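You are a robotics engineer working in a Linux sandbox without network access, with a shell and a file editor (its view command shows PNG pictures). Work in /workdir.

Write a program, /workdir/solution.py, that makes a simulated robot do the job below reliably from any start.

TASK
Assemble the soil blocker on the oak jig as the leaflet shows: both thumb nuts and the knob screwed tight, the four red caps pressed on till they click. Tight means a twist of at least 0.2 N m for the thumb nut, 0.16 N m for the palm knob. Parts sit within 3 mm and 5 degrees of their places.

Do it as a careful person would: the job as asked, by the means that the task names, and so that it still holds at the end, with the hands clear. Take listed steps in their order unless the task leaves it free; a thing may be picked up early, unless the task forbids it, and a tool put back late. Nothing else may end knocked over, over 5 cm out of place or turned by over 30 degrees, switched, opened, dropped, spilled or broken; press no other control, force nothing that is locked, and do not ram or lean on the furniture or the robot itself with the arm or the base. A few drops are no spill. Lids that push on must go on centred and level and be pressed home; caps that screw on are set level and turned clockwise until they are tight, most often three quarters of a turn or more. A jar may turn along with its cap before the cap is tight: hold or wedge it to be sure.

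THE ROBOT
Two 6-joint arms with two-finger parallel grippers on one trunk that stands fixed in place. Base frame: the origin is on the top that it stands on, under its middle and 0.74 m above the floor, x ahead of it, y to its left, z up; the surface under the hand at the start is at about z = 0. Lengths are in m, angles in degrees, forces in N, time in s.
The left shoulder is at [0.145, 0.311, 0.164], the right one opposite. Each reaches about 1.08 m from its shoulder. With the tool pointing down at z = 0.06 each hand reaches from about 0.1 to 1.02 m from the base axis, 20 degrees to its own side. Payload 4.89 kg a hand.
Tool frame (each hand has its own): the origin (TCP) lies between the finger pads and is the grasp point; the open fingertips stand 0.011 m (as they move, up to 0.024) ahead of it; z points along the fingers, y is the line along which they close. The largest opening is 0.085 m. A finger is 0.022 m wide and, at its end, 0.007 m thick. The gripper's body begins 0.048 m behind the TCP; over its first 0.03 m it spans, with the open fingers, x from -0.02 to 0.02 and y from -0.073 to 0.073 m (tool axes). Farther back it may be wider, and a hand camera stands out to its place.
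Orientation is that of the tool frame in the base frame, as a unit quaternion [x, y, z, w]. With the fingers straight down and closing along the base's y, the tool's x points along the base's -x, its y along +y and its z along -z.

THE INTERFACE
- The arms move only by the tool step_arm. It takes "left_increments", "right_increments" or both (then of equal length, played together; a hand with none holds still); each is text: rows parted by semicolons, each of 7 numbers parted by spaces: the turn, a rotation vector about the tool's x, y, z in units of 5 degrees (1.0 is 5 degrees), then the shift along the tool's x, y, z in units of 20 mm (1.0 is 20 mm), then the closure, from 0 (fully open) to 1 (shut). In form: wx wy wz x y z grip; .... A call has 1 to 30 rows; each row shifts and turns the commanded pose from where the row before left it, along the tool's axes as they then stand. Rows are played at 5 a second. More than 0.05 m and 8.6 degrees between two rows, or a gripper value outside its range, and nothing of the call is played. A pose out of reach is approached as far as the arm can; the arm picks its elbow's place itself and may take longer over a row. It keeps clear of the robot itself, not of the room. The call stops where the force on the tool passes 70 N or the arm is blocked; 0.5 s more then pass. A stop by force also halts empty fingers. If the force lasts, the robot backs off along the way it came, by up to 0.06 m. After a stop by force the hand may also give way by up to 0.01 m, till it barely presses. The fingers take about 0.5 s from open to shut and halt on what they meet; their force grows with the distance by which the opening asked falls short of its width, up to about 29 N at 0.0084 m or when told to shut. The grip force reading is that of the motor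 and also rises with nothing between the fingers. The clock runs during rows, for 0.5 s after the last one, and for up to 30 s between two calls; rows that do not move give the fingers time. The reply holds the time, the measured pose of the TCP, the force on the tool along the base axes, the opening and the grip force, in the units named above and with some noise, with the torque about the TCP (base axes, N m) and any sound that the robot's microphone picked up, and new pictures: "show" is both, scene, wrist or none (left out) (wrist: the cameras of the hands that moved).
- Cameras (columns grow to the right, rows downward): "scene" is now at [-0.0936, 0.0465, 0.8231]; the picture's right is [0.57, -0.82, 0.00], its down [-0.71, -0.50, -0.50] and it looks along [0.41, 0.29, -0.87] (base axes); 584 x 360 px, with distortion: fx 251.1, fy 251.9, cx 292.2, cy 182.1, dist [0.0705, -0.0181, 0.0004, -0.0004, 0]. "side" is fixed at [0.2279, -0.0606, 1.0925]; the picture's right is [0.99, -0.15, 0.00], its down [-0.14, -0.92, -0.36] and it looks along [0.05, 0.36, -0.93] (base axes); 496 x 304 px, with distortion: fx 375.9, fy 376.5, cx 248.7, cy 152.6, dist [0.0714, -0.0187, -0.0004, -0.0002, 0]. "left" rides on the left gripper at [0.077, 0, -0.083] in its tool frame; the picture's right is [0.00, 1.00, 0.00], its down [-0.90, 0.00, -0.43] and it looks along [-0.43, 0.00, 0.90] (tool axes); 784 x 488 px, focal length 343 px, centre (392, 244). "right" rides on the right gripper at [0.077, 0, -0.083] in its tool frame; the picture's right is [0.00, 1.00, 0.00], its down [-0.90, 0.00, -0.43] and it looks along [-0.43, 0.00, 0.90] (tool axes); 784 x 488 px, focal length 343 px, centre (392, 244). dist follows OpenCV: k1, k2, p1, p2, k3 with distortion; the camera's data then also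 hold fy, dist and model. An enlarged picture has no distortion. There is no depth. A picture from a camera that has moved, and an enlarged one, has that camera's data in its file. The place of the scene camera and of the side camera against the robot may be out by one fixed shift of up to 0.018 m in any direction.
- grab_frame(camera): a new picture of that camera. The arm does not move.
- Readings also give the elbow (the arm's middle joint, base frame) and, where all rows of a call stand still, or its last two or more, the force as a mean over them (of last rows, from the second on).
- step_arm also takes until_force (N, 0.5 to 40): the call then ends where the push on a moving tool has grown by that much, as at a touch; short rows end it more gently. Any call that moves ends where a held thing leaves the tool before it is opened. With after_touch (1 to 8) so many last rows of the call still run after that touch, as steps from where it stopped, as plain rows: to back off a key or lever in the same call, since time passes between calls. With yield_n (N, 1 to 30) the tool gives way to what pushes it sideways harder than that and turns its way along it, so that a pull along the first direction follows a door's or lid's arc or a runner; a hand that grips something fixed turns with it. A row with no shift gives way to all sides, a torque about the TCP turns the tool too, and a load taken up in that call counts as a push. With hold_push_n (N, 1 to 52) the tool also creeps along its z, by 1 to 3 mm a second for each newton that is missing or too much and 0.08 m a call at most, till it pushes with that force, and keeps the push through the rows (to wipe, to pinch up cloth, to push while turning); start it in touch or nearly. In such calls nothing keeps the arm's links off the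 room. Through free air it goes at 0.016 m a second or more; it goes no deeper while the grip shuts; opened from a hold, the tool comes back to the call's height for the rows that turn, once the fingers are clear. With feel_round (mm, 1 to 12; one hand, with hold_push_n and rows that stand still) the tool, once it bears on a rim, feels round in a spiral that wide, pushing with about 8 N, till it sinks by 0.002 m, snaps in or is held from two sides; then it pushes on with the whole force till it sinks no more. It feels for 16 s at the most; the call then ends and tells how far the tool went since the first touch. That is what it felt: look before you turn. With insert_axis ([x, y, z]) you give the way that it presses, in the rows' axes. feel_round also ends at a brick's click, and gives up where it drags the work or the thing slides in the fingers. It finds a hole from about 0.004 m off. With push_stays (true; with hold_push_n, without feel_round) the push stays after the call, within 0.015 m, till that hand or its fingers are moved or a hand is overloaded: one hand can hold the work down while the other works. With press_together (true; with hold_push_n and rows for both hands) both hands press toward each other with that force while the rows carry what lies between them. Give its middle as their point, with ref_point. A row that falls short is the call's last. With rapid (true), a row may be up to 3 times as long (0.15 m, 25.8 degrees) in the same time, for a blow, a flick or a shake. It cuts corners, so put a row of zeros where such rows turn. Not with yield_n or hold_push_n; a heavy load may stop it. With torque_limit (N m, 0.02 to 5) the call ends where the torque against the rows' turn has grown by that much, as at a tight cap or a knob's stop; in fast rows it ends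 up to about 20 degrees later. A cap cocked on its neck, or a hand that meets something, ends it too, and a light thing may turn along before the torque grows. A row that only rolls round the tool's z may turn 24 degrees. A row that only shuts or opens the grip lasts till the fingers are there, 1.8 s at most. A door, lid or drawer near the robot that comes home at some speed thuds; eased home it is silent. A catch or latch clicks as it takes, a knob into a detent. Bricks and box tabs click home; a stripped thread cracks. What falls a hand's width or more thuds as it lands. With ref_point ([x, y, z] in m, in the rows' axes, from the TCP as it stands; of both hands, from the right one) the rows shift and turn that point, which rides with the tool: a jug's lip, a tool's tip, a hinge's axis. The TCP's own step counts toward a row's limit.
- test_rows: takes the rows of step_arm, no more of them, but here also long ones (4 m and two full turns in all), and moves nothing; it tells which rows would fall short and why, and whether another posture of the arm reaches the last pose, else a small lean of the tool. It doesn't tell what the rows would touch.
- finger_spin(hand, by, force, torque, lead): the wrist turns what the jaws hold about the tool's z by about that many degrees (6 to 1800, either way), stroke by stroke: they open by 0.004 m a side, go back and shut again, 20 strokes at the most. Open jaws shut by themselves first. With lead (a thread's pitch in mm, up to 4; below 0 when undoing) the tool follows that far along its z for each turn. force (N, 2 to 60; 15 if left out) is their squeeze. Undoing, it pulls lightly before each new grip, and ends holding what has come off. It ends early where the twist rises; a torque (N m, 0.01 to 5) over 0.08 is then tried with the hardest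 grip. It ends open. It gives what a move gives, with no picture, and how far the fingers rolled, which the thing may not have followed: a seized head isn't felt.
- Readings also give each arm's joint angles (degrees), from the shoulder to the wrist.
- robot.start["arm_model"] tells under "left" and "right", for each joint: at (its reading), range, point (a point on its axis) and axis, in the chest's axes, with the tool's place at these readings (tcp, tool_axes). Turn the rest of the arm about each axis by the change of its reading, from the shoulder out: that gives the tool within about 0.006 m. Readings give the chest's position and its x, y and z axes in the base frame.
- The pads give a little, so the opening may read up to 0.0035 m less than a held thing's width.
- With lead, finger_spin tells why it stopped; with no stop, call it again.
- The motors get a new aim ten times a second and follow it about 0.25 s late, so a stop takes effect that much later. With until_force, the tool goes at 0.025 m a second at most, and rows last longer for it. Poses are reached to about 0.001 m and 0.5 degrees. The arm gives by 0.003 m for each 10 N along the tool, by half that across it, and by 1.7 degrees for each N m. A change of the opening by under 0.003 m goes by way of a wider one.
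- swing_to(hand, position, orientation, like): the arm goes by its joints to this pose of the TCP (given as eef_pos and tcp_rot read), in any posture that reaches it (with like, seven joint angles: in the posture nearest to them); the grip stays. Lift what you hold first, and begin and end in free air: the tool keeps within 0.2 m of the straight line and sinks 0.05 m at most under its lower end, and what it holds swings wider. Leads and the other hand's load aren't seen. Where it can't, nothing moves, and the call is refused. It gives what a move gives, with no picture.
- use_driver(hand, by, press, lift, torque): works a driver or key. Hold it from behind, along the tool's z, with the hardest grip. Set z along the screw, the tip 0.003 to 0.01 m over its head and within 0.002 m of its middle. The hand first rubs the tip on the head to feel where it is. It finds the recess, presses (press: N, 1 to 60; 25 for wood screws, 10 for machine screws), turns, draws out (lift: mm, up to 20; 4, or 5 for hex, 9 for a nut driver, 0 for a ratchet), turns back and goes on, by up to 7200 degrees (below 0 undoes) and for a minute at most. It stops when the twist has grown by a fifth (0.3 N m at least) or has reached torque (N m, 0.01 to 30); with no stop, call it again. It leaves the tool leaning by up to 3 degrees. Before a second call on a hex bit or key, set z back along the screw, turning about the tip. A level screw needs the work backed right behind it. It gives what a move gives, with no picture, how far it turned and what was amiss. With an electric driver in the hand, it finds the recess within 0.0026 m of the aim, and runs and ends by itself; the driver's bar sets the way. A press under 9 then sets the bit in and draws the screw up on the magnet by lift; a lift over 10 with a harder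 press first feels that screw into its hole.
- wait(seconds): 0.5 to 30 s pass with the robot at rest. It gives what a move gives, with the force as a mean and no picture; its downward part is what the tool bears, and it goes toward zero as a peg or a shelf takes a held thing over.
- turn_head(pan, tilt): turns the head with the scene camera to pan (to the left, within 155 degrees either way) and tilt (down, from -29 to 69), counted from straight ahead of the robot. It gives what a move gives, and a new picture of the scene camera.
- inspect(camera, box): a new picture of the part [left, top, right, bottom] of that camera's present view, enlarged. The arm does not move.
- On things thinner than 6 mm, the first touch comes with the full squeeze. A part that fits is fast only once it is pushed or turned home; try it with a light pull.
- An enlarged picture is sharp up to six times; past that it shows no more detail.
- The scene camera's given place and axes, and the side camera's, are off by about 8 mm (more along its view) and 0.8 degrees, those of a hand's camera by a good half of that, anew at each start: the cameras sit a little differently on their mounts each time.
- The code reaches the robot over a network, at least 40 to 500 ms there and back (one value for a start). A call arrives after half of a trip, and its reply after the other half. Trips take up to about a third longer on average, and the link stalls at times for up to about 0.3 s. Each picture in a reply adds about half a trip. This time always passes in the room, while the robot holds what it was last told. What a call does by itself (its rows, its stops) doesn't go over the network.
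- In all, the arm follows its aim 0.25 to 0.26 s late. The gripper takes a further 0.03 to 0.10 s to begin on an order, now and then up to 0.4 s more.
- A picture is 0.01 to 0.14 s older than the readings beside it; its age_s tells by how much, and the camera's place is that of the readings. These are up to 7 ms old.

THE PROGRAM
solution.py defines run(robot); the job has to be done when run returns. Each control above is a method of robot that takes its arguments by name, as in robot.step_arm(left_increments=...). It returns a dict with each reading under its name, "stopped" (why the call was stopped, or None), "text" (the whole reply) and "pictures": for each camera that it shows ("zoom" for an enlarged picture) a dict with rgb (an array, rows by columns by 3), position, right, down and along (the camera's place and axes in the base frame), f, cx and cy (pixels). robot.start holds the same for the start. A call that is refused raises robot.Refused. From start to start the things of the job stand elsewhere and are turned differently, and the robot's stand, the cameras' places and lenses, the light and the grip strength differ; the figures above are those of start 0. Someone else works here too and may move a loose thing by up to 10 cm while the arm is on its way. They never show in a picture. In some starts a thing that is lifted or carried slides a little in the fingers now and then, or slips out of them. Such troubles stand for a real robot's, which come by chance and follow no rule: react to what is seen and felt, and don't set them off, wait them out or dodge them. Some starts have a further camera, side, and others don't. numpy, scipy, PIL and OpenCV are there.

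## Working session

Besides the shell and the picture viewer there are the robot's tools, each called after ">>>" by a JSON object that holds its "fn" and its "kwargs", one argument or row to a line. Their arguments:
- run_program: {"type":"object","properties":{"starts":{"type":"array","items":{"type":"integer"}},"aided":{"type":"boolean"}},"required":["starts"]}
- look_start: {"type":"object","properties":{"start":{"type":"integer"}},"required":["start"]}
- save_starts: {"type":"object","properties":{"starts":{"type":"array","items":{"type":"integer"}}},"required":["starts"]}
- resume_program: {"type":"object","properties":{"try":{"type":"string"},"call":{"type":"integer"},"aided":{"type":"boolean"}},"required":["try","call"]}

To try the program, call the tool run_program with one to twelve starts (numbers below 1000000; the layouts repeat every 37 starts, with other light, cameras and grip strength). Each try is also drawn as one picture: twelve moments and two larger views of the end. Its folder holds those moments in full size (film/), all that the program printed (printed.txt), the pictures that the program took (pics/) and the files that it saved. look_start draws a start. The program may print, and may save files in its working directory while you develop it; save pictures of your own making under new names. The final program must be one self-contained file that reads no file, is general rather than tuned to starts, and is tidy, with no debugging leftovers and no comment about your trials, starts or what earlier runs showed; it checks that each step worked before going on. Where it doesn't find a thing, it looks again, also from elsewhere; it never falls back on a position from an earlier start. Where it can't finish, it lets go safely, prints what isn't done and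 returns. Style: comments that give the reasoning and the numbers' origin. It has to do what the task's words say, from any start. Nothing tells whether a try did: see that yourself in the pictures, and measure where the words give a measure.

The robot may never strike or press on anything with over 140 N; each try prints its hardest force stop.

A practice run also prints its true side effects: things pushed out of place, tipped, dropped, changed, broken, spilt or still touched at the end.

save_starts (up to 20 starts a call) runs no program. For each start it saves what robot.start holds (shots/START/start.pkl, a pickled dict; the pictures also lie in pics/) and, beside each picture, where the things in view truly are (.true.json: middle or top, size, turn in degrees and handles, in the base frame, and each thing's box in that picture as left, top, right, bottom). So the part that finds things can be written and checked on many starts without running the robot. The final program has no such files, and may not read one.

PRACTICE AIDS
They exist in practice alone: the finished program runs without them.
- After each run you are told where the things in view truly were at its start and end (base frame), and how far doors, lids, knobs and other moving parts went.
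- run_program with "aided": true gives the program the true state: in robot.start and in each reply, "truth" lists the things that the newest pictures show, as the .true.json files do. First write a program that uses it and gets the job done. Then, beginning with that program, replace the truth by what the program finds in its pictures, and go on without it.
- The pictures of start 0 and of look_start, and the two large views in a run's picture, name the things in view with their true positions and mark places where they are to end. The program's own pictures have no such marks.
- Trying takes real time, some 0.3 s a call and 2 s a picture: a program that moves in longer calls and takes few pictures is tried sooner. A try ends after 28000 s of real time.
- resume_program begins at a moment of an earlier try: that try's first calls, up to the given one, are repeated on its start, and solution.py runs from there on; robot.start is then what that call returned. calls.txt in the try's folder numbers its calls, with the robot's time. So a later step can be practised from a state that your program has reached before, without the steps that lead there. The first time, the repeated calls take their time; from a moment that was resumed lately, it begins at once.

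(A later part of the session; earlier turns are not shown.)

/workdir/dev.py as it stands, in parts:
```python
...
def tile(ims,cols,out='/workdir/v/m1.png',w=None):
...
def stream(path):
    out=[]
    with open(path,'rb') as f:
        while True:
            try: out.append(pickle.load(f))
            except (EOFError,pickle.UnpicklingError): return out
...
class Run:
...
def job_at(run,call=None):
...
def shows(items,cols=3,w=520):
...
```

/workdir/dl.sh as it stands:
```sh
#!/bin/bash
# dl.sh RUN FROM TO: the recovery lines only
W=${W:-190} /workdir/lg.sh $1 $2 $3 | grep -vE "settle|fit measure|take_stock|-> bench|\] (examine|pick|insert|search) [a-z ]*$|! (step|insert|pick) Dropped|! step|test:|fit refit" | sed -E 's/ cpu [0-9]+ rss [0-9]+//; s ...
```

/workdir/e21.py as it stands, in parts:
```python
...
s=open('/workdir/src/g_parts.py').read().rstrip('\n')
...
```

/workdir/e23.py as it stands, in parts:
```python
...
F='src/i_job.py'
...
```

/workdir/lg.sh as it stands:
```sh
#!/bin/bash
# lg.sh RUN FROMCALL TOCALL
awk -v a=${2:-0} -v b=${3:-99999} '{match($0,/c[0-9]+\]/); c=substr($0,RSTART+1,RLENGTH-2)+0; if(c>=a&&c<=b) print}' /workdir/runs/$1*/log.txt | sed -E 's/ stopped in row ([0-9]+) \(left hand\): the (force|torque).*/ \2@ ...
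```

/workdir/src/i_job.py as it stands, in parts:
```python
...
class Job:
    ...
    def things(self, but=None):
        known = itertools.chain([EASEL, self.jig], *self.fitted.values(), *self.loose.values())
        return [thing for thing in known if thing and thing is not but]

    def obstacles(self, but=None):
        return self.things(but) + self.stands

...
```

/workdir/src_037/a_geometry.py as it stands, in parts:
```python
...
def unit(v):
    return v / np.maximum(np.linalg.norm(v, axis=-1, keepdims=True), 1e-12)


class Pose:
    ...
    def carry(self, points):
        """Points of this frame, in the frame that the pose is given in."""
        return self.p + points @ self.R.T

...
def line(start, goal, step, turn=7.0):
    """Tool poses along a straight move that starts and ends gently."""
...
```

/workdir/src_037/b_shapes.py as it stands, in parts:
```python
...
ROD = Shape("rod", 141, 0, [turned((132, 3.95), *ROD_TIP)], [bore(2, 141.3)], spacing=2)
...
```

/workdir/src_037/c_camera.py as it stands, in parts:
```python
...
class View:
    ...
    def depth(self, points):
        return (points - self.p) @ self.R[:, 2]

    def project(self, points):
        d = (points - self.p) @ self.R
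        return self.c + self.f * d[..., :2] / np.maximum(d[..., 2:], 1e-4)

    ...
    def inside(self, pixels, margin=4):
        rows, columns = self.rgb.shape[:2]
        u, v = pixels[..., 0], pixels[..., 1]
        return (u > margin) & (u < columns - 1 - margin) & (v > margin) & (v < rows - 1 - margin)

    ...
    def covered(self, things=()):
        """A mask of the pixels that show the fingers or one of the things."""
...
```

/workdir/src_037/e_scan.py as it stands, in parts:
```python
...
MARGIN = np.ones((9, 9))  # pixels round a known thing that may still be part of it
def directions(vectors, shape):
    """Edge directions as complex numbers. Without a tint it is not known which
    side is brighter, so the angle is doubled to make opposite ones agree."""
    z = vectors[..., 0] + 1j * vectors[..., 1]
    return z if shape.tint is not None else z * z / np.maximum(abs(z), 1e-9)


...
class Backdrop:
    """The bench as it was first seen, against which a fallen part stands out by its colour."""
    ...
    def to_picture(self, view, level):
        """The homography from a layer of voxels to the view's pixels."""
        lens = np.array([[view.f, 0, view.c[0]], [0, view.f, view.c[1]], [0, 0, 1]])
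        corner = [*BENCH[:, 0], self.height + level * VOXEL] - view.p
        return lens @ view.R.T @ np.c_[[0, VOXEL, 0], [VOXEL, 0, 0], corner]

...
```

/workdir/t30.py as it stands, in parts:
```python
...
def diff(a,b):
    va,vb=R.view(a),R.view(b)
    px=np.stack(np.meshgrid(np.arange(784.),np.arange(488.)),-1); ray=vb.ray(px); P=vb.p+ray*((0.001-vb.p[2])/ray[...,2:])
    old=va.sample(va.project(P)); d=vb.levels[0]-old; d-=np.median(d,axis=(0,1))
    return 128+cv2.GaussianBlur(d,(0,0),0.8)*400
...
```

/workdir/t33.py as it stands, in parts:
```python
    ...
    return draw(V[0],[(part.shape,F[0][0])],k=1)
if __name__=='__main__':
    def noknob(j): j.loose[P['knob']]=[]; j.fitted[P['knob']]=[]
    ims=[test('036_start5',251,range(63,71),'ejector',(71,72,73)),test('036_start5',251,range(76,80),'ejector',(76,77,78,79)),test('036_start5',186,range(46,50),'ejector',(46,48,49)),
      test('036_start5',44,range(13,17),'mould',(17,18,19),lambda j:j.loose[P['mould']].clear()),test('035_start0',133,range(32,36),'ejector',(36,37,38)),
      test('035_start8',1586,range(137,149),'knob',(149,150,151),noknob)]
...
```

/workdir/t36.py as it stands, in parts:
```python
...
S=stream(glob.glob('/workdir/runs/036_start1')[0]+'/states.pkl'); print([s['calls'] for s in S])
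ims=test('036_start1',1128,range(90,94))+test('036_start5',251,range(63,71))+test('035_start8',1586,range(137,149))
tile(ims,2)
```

View /workdir/v/m1.png

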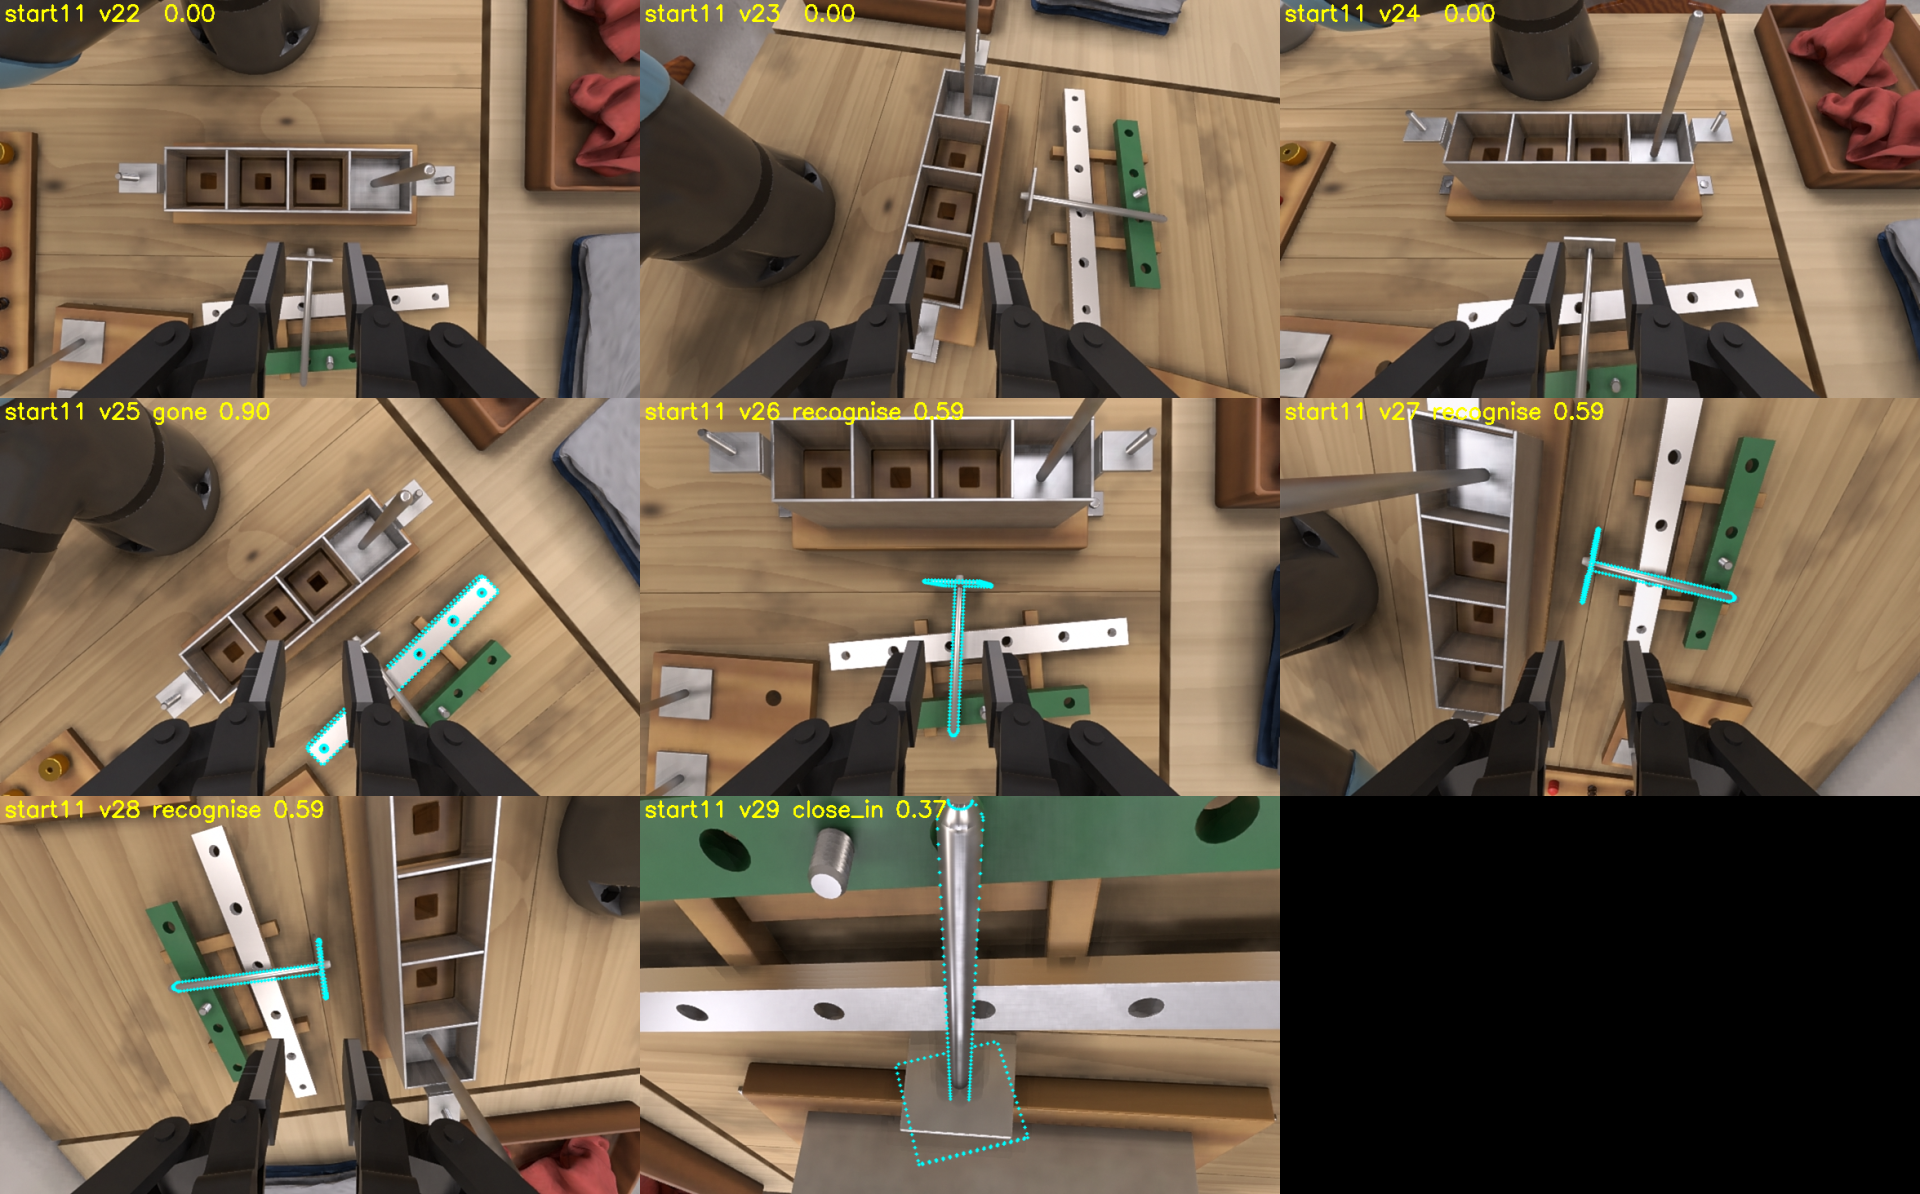

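```bash
cd /workdir && ./dl.sh 037_start9 0 99999 | sed -n 20,45p; python -c "
from dev import *
shows([('037_start9',[25,26,27,28,29,30,31,32,33])],cols=3,w=640)"
```

```text
[c98] -> True tool [-5.7 0. 29.9] kind (0, 30, 0, 0.014) w 0.0077
[c102] HARNESS DROP ('ejector', 0) travel 21 23 from [263.6 545.7 181.5]
[c104] step ejector 0
[c132] -> False v31 q0.25 lump 806 [122.1 333.3 101. ] mid [119.8 339.6 92.3] t4.2 true [300. 586. 103.] foot 64 y-129.0 t76
[c141] -> True v34 q0.39 lump 336 [319.9 611.1 112.2] mid [302.2 611.3 62.9] t27.7 true [300. 586. 103.] foot 64 y-129.0 t76
[c141] -> ['[270.9 601.3 0.4] y94.3 t27.7', '[519.2 315. 5.6] y84.2 t0.0', '[590.8 227.4 5.8] y84.3 t0.0', '[598.9 307.1 5.6] y84.6 t0.0']
[c146] grip [ 4.3 -6.9 56.9] (0, 30, 0, 0.014) open 0.036
[c149] fit close_in ejector v35 q0.31 [273.6 602.1 0.4] y94.3 t27.7 d[ 2.6 1. -0. ] true [300. 586. 103.] foot 64 y-129.0 t76
[c153] grip [ 4.3 -7.1 56.9] (0, 30, 0, 0.014) open 0.036
[c156] fit close_in ejector v36 q0.33 [273.7 602. 0.3] y95.0 t27.7 d[-0.1 0.5 -0. ] true [300. 586. 103.] foot 64 y-129.0 t76
[c161] ! pick Setback('the fingers did not get round it')
[c161] step ejector 0
[c185] -> False v44 q0.30 lump 163 [271.6 613.5 34.4] mid [271.9 605.4 70.2] t4.8 true [298. 586. 105.] foot 64 y-138.0 t75
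[c221] -> True v56 q0.44 lump 583 [314.3 596.5 117.9] mid [300.7 604.7 68.3] t35.2 true [298. 586. 105.] foot 64 y-138.0 t75
[c221] -> ['[262.8 589.8 10.6] y151.3 t35.2', '[519.2 315. 5.6] y84.2 t0.0', '[590.8 227.4 5.8] y84.3 t0.0', '[598.9 307.1 5.6] y84.6 t0.0']
[c223] grip [22. 0.4 60.2] (1, 25, 45, 0.014) open 0.036
[c226] fit close_in ejector v57 q0.17 [259.2 591.4 10.6] y149.4 t35.2 d[-3.1 0.3 0. ] true [298. 586. 105.] foot 64 y-138.0 t75
[c247] -> False v64 q0.25 lump 164 [272.2 612.8 36.1] mid [298.5 604.4 64.1] t32.4 true [299. 584. 103.] foot 64 y-138.0 t76
[c283] -> True v76 q0.43 lump 529 [312.8 592.3 119.5] mid [303. 606.1 63.9] t29.1 true [299. 584. 103.] foot 64 y-138.0 t76
[c283] -> ['[269.2 599.5 2.2] y88.9 t29.1', '[519.2 315. 5.6] y84.2 t0.0', '[590.8 227.4 5.8] y84.3 t0.0', '[598.9 307.1 5.6] y84.6 t0.0']
[c287] grip [-1.1 -6.7 58.4] (1, 30, 0, 0.014) open 0.036
[c290] fit close_in ejector v77 q0.25 [273.4 599.1 2.2] y91.3 t29.1 d[3.9 0.8 0. ] true [298. 584. 103.] foot 64 y-135.0 t77
[c311] -> False v84 q0.37 lump 127 [272.1 612. 33.2] mid [310.3 607.7 64.4] t36.2 true [298. 583. 103.] foot 64 y-135.0 t77
[c320] -> False v87 q0.34 mid [362.5 680.4 22.8] t89.4 true [298. 583. 103.] foot 64 y-135.0 t77
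[c356] -> False v99 q0.34 lump 504 [314.5 596.7 114.4] mid [260.6 544.9 21. ] t91.5 true [298. 583. 103.] foot 64 y-135.0 t77
[c365] -> False v102 q0.36 lump 42 [265.1 612.5 9.3] mid [303.1 597. 67.7] t30.3 true [298. 583. 103.] foot 64 y-135.0 t77
```

View /workdir/v/m1.png

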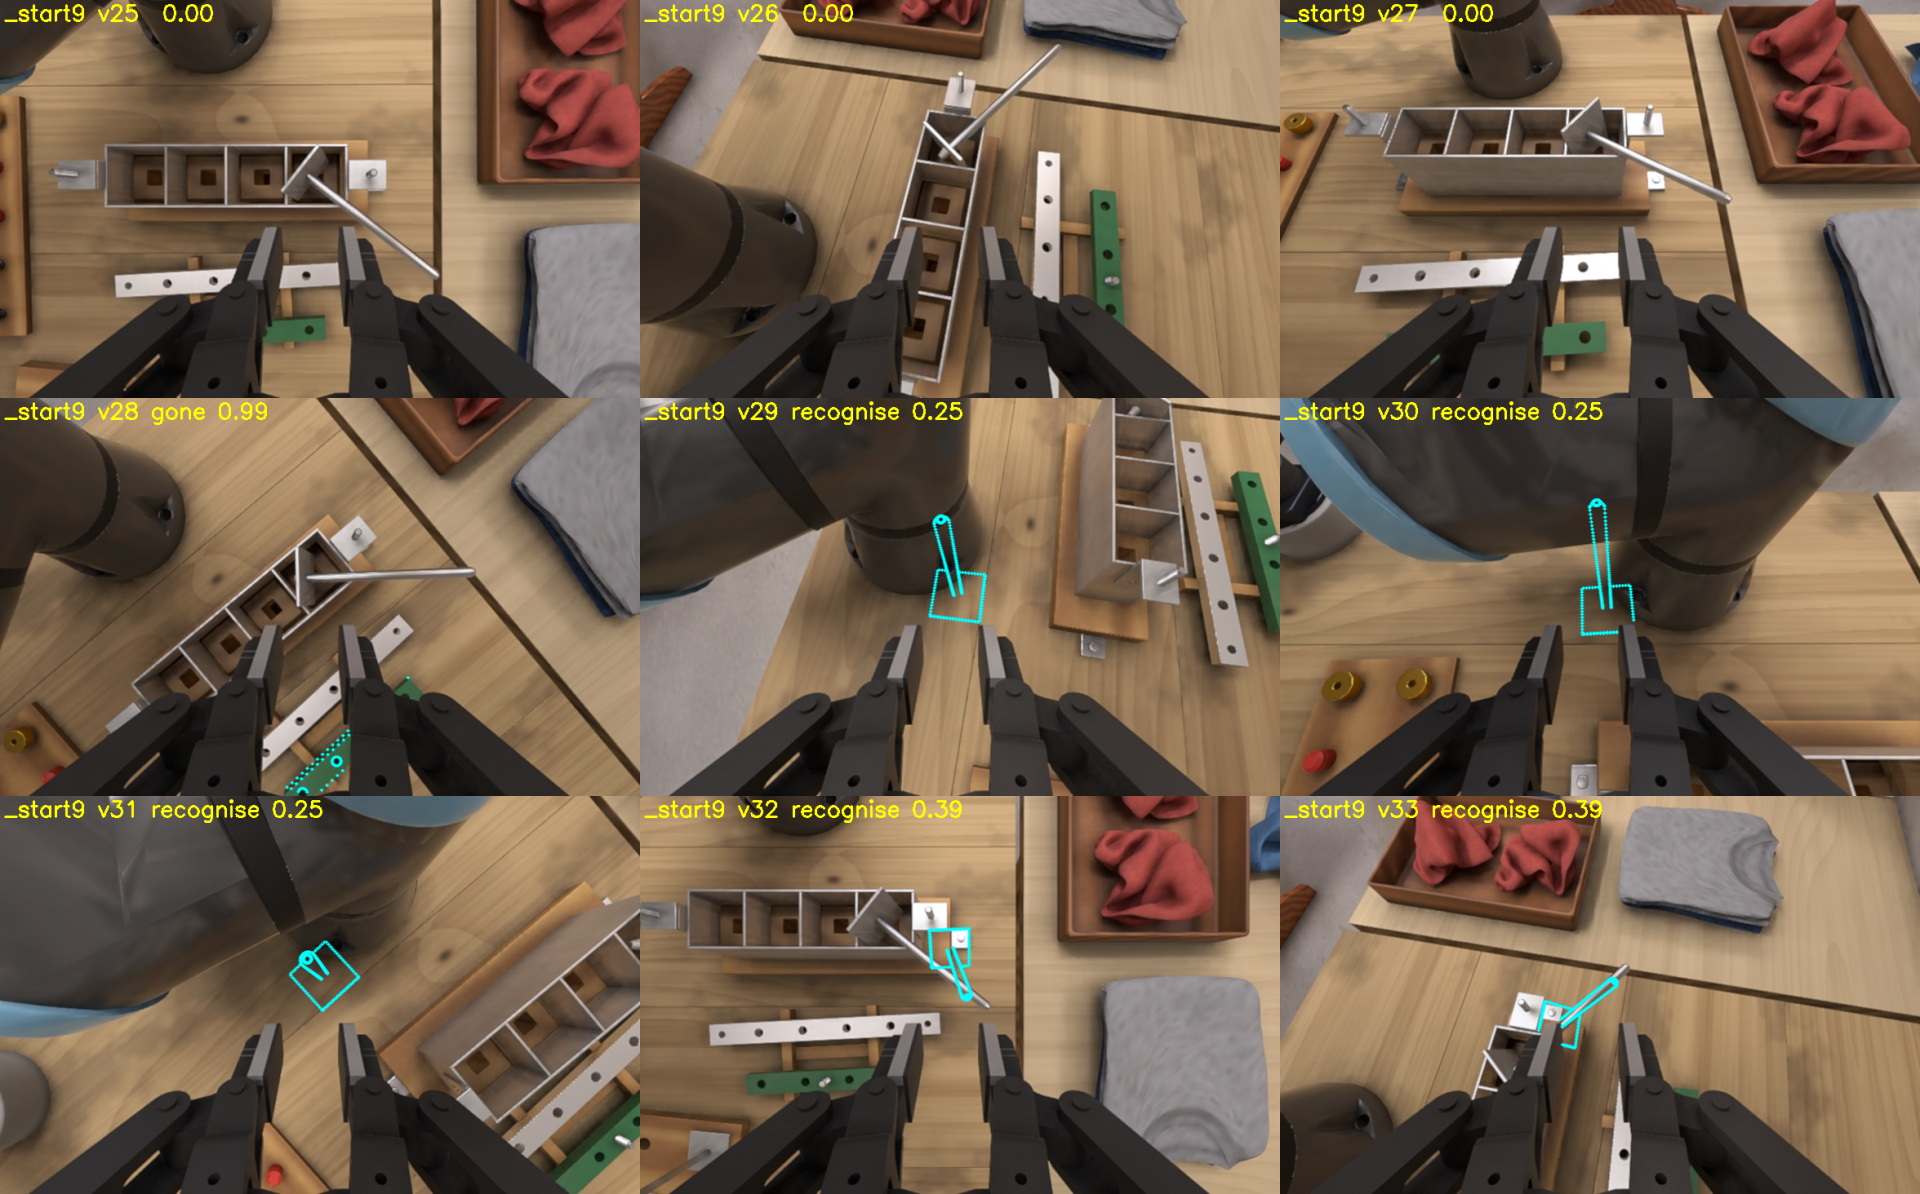

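```bash
cd /workdir && grep -hE "HARNESS DROP \('ejector|examine ejector|-> (True|False) v[0-9]+ q" runs/037_start12/log.txt runs/037_start11/log.txt | cut -c1-170 | (head -8; echo; tail -8); for r in 037_start12 037_start11 037_start9; do python -c "
from dev import *
R=Run('$r'); print([(s['calls'],s['done'][1]) for s in stream(R.dir+'/states.pkl')][:16]); print([(f['views'],round(f['q']-1,2)) for f in R.fits if f['who']=='recognise'][:40])"; done
```

```text
[   133 c58] HARNESS DROP ('ejector', 0) travel 13 21 from [334.4 479.5 192.7]
[   162 c76] examine ejector
[   181 c85]   -> True v23 q0.71 lump 690 [352.7 486.3  32. ] mid [391.7 521.9  31.7] t82.9 true [392. 524.  31.] foot -1 y-49.0 t83
[   172 c89] HARNESS DROP ('ejector', 1) travel 17 20 from [262.7 494.5 193. ]
[   196 c106] examine ejector
[   215 c115]   -> True v28 q0.59 lump 485 [345.4 486.2  40. ] mid [399.6 484.8  34. ] t88.6 true [404. 485.  30.] foot -1 y-92.0 t84
[   269 c142] examine ejector
[   291 c151]   -> True v36 q0.67 lump 365 [346.1 487.7  36.1] mid [400.1 484.3  32.4] t86.9 true [404. 485.  30.] foot -1 y-92.0 t84

[(19, 0), (43, 0), (60, 0), (109, 1), (130, 2), (151, 3), (172, 4), (198, 4), (219, 4)]
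[([21, 22, 23], np.float64(0.71))]
[(19, 0), (48, 0), (72, 1), (91, 1), (244, 1), (434, 1), (534, 2), (556, 2), (621, 2), (664, 2), (884, 3), (905, 3), (1038, 3), (1097, 4), (1136, 4), (1165, 4)]
[([26, 27, 28], np.float64(0.59)), ([34, 35, 36], np.float64(0.67)), ([42, 43, 44], np.float64(0.62)), ([53, 54, 55], np.float64(0.6)), ([61, 62, 63], np.float64(0.61)), ([69, 70, 71], np.float64(0.59)), ([77, 78, 79], np.float64(0.55)), ([85, 86, 87], np.float64(0.56)), ([94, 95, 96], np.float64(0.55)), ([109, 110, 111], np.float64(0.55)), ([119, 120, 121], np.float64(0.51)), ([128, 129, 130], np.float64(0.52)), ([136, 137, 138], np.float64(0.59)), ([144, 145, 146], np.float64(0.57)), ([152, 153, 154], np.float64(0.64)), ([160, 161, 162], np.float64(0.51)), ([168, 169, 170], np.float64(0.51)), ([180, 181, 182], np.float64(0.69)), ([188, 189, 190], np.float64(0.64)), ([196, 197, 198], np.float64(0.34)), ([199, 200, 201], np.float64(0.69)), ([209, 210, 211], np.float64(0.65)), ([262, 263, 264], np.float64(0.88)), ([276, 277, 278], np.float64(0.84)), ([290, 291, 292], np.float64(0.88))]
[(19, 0), (37, 0), (84, 0), (104, 0), (161, 0), (399, 0), (459, 1)]
[([14, 15, 16], np.float64(0.75)), ([29, 30, 31], np.float64(0.25)), ([32, 33, 34], np.float64(0.39)), ([42, 43, 44], np.float64(0.3)), ([54, 55, 56], np.float64(0.44)), ([62, 63, 64], np.float64(0.25)), ([74, 75, 76], np.float64(0.43)), ([82, 83, 84], np.float64(0.37)), ([85, 86, 87], np.float64(0.34)), ([97, 98, 99], np.float64(0.34)), ([100, 101, 102], np.float64(0.36)), ([107, 108, 109], np.float64(0.89)), ([118, 119, 120], np.float64(0.88))]
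```

```bash
cd /workdir && cat > t40.py <<'EOF'
from dev import *
from scipy.spatial import cKDTree
def edge_field(view):
    colour=cv2.GaussianBlur(view.levels[0],(0,0),0.8)
    edges=2.5*directions(np.stack(np.gradient(colour,axis=(1,0)),-1),ROD).mean(-1)
    edges=edges*abs(edges)/(abs(edges)**2+0.12**2)*(1-cv2.dilate(view.covered(),MARGIN))
    levels=[np.dstack([edges.real,edges.imag]).astype(np.float32)]
    for _ in range(3): levels.append(cv2.pyrDown(levels[-1]))
    return levels
def rod_search(views,area,things,bench,count=20000,seed=0):
    random=np.random.default_rng(seed)
    fields=[edge_field(v) for v in views]
    known=cKDTree(np.vstack([np.r_[t.skin,t.pose.carry(t.shape.samples[:,:3])] for t in things]))
    low,high=np.c_[np.transpose(area),[bench+0.01,bench+0.16]]
    ends=random.uniform(low,high,(count,1,3))+np.array([-1,1])[:,None]*unit(random.normal(size=(count,1,3)))
    share=np.linspace(-0.06,0.06,9)[:,None]
    for spread in np.geomspace(0.012,0.0005,20):
        middle,way=ends.mean(1,keepdims=True),unit(np.diff(ends,axis=1))
        points=middle+share*way
        score=np.zeros(points.shape[:2])
        for view,field in zip(views,fields):
            level=int(np.clip(np.log2(spread*view.f/np.median(view.depth(middle))),0,3))
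            side=0.00395*unit(np.cross(way,middle-view.p))
            normal=np.diff(view.project(middle+np.array([0,1])[:,None]*way*0.01),axis=1)[...,::-1]*[-1,1]
            normal=directions(unit(normal),ROD)
            for sign in (1,-1):
                q=(view.project(points+sign*side)/2**level).clip(-10,5000).astype(np.float32)
                e=cv2.remap(field[level],q[...,0],q[...,1],cv2.INTER_LINEAR)
                score+=e[...,0]*normal.real+e[...,1]*normal.imag
        far=known.query(points,distance_upper_bound=0.02)[0]>0.0035+spread
        score=(score*far*(points[...,2]>bench+0.002)).mean(1)/2/len(views)*(middle[:,0,2]>bench+0.01)
        best=np.argsort(-score)[:500]
        ends=np.repeat(middle[best]+0.06*np.array([-1,1])[:,None]*way[best],10,axis=0)
        top=ends[0].copy()
        ends+=spread*random.normal(size=ends.shape)*random.uniform(size=(len(ends),1,1))+3*spread*random.normal(size=(len(ends),1,1))*np.repeat(way[best],10,axis=0)
    return top,score.max()
CASES=[('037_start9',104,range(25,29),(263,545),(300,586,103)),('037_start11',91,range(22,26),(263,494),(404,485,30)),('037_start12',60,range(17,21),(334,479),(392,524,31)),
 ('036_start5',251,range(76,80),None,None),('036_start5',186,range(46,50),None,None),('035_start0',133,range(32,36),None,None),('037_start11',556,range(176,180),None,None)]
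if __name__=='__main__':
  ims=[]
  for run,call,ns,at,true in CASES:
    R=Run(run); j=job_at(run,call); V=[R.view(n) for n in ns]
    c=np.array(at)/1000 if at else (V[0].p+V[0].R[:,2]*0.33)[:2]
    area=[(a-0.17,a+0.17) for a in c]
    for seed in range(3):
        t=time.time(); e,s=rod_search(V,area,j.obstacles(),j.bench,seed=seed); print(run,call,e.mean(0)*1000,unit(e[1]-e[0]),round(s,2),true,f'{time.time()-t:.1f}s')
    im=V[0].rgb.copy(); q=V[0].project(e).astype(int); cv2.line(im,tuple(q[0]),tuple(q[1]),(0,255,255),1); ims.append(im)
  tile(ims,3,w=600)
EOF
python t40.py
```

```text
037_start9 104 [170.73 682.86  13.91] [ 0.98 -0.08  0.18] 0.84 (300, 586, 103) 4.0s
037_start9 104 [182.7  680.21  20.48] [-1.   -0.01  0.02] 0.85 (300, 586, 103) 3.8s
037_start9 104 [182.31 680.45  19.88] [ 1.    0.01 -0.02] 0.85 (300, 586, 103) 3.5s
037_start11 91 [334.26 675.74  22.7 ] [ 1.   -0.01  0.02] 0.83 (404, 485, 30) 4.0s
037_start11 91 [335.35 675.53  23.08] [ 1.    0.03 -0.05] 0.83 (404, 485, 30) 4.1s
037_start11 91 [335.35 676.59  21.42] [ 1.    0.   -0.01] 0.83 (404, 485, 30) 3.7s
037_start12 60 [313.24 481.93  27.43] [-0.01 -1.   -0.01] 0.48 (392, 524, 31) 5.8s
037_start12 60 [381.67 675.51  21.09] [ 1.    0.01 -0.02] 0.65 (392, 524, 31) 4.2s
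037_start12 60 [ 82.86 666.17  21.33] [ 1.   -0.04  0.04] 0.58 (392, 524, 31) 4.5s
036_start5 251 [355.64 478.61  83.4 ] [0.   1.   0.01] 0.64 None 5.5s
036_start5 251 [355.62 478.42  83.4 ] [0.   1.   0.01] 0.64 None 5.5s
036_start5 251 [355.59 478.26  83.33] [0. 1. 0.] 0.64 None 5.3s
036_start5 186 [335.26 449.93 104.71] [ 0.13 -0.86  0.49] 0.43 None 4.3s
036_start5 186 [334.53 438.58 102.52] [ 0.13 -0.85  0.51] 0.45 None 3.9s
036_start5 186 [334.66 438.46 102.92] [-0.13  0.85 -0.51] 0.45 None 3.4s
035_start0 133 [411.11 157.29  13.21] [-0.21 -0.97 -0.11] 0.56 None 4.8s
035_start0 133 [410.02 155.13  11.34] [-0.2  -0.97 -0.12] 0.56 None 5.7s
035_start0 133 [409.48 155.14  10.51] [0.19 0.98 0.08] 0.57 None 6.2s
037_start11 556 [372.01 170.54  10.88] [-1.    0.01 -0.01] 0.51 None 11.5s
037_start11 556 [372.55 170.22  10.53] [-1.    0.01 -0.01] 0.51 None 7.7s
037_start11 556 [372.53 170.28  10.73] [ 1.   -0.01  0.02] 0.51 None 9.0s
```

```bash
cd /workdir && cat > t40.py <<'EOF'
from dev import *
def wire(t): return t.pose.carry(np.vstack([s.edges(0.003)[:,:3] for s in t.shape.solids]+[t.shape.samples[:,:3]]))
def edge_field(B,view,things):
    colour=cv2.GaussianBlur(view.levels[0],(0,0),0.8)
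    edges=2.5*directions(np.stack(np.gradient(colour,axis=(1,0)),-1),ROD).mean(-1)
    known=view.covered()
    q=view.project(np.vstack([wire(t) for t in things])); q=q[view.inside(q,0)].astype(int); known[q[:,1],q[:,0]]=1
    free=cv2.warpPerspective(B.plain, B.to_picture(view, 0), view.rgb.shape[1::-1])|view.covered(things)
    edges=edges*abs(edges)/(abs(edges)**2+0.12**2)*(1-cv2.dilate(known,np.ones((7,7))))*free
    levels=[np.dstack([edges.real,edges.imag]).astype(np.float32)]
    for _ in range(3): levels.append(cv2.pyrDown(levels[-1]))
    return levels
def rod_search(B,views,area,things,bench,count=30000,seed=0):
    random=np.random.default_rng(seed)
    fields=[edge_field(B,v,things) for v in views]
    low,high=np.c_[np.transpose(area),[bench+0.01,bench+0.16]]
    share=np.linspace(-0.06,0.06,9)[:,None]
    def scores(middle,way,spread):
        points=middle+share*way; total=0
        for view,field in zip(views,fields):
            level=int(np.clip(np.log2(spread*view.f/np.median(view.depth(middle))),0,3))
            side=0.00395*unit(np.cross(way,middle-view.p))
            normal=directions(unit(view.project(middle+0.01*way)-view.project(middle)),ROD)*-1
            both=[]
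            for sign in (1,-1):
                q=(view.project(points+sign*side)/2**level).clip(-10,5000).astype(np.float32)
                e=cv2.remap(field[level],q[...,0],q[...,1],cv2.INTER_LINEAR)
                both.append((e[...,0]*normal.real+e[...,1]*normal.imag).mean(1))
            total=total+np.sqrt(np.min(both,0).clip(0))
        return total/len(views)*(points[...,2].min(1)>bench+0.002)*(middle[:,0,2]>bench+0.011)
    middle=random.uniform(low,high,(count,1,3)); way=unit(random.normal(size=(count,1,3)))
    best=np.argsort(-scores(middle,way,0.012))[:300]; middle,way=middle[best],way[best]
    for spread in np.geomspace(0.012,0.0005,24):
        size=spread*np.linspace(0,1,16)[:,None,None,None]
        m=middle+size*(random.normal(size=(16,300,1,3))+3*random.normal(size=(16,300,1,1))*way)
        w=unit(way+size/0.06*random.normal(size=(16,300,1,3)))
        s=scores(m.reshape(-1,1,3),w.reshape(-1,1,3),spread).reshape(16,300)
        b=s.argmax(0),np.arange(300); middle,way,s=m[b],w[b],s[b]
    k=s.argmax(); other=s[np.linalg.norm(np.cross(middle[:,0]-middle[k],way[k]),axis=1)>0.015].max(initial=0)
    return middle[k]+0.06*np.array([[-1],[1]])*way[k],(round(s[k],2),round(other,2),(s>0.9*s[k]).sum()),fields
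CASES=[('037_start9',104,range(25,29),(263,545),(300,586,103)),('037_start11',91,range(22,26),(263,494),(404,485,30)),('037_start12',60,range(17,21),(334,479),(392,524,31)),
 ('036_start5',251,range(76,80),None,None),('036_start5',186,range(46,50),None,None),('035_start0',133,range(32,36),None,None),('037_start11',556,range(176,180),None,None)]
def setup(run,call):
    R=Run(run); S=stream(R.dir+'/states.pkl'); j0=job_at(run,S[0]['calls']); j=job_at(run,call)
    j.backdrop=Backdrop([R.view(n) for n in range(9)],j0.things(),j.bench); return R,j
if __name__=='__main__':
  ims=[]
  for run,call,ns,at,true in CASES:
    R,j=setup(run,call); V=[R.view(n) for n in ns]
    c=np.array(at)/1000 if at else (V[0].p+V[0].R[:,2]*0.33)[:2]
    area=[(a-0.17,a+0.17) for a in c]
    for seed in range(2):
        t=time.time(); e,s,F=rod_search(j.backdrop,V,area,j.obstacles(),j.bench,seed=seed); print(run,call,e.mean(0)*1000,unit(e[1]-e[0]),*s,true,f'{time.time()-t:.1f}s')
    im=V[0].rgb.copy(); q=V[0].project(e).astype(int); cv2.line(im,tuple(q[0]),tuple(q[1]),(0,255,255),2); ims+=[im,np.linalg.norm(F[0][0],axis=2)*255]
  tile(ims,4,w=480)
EOF
python t40.py
```

```text
037_start9 104 [206.58 683.55  12.29] [ 0.99 -0.06  0.16] 0.85 0.8 35 (300, 586, 103) 5.1s
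037_start9 104 [174.04 683.26  12.65] [ 0.98 -0.06  0.16] 0.86 0.83 46 (300, 586, 103) 4.7s
037_start11 91 [341.96 682.27  11.58] [-0.99 -0.06  0.12] 0.8 0.77 10 (404, 485, 30) 4.3s
037_start11 91 [218.92 682.08  11.63] [-0.99  0.06 -0.12] 0.8 0.72 5 (404, 485, 30) 4.2s
037_start12 60 [339.03 483.4   68.52] [ 0.23 -0.91  0.33] 0.52 0.52 56 (392, 524, 31) 4.9s
037_start12 60 [347.94 586.35  12.71] [0.07 0.99 0.09] 0.51 0.51 42 (392, 524, 31) 5.3s
036_start5 251 [528.7  514.9   21.54] [-0.94  0.34 -0.05] 0.7 0.62 6 None 4.7s
036_start5 251 [514.53 519.71  20.7 ] [-0.94  0.33 -0.1 ] 0.7 0.61 11 None 4.7s
036_start5 186 [490.76 284.88  86.16] [0.12 0.36 0.92] 0.74 0.44 1 None 3.8s
036_start5 186 [344.91 358.32  18.24] [-0.15  0.97  0.19] 0.44 0.44 30 None 4.1s
035_start0 133 [537.64 147.29  21.84] [0.54 0.8  0.27] 0.48 0.42 1 None 4.2s
035_start0 133 [536.56 147.29  21.69] [-0.5  -0.82 -0.27] 0.46 0.45 5 None 3.9s
037_start11 556 [450.44 337.25  19.4 ] [-0.88  0.43  0.2 ] 0.54 0.51 8 None 3.7s
037_start11 556 [455.65 330.52  24.33] [ 0.87 -0.48 -0.07] 0.59 0.51 4 None 3.7s
```

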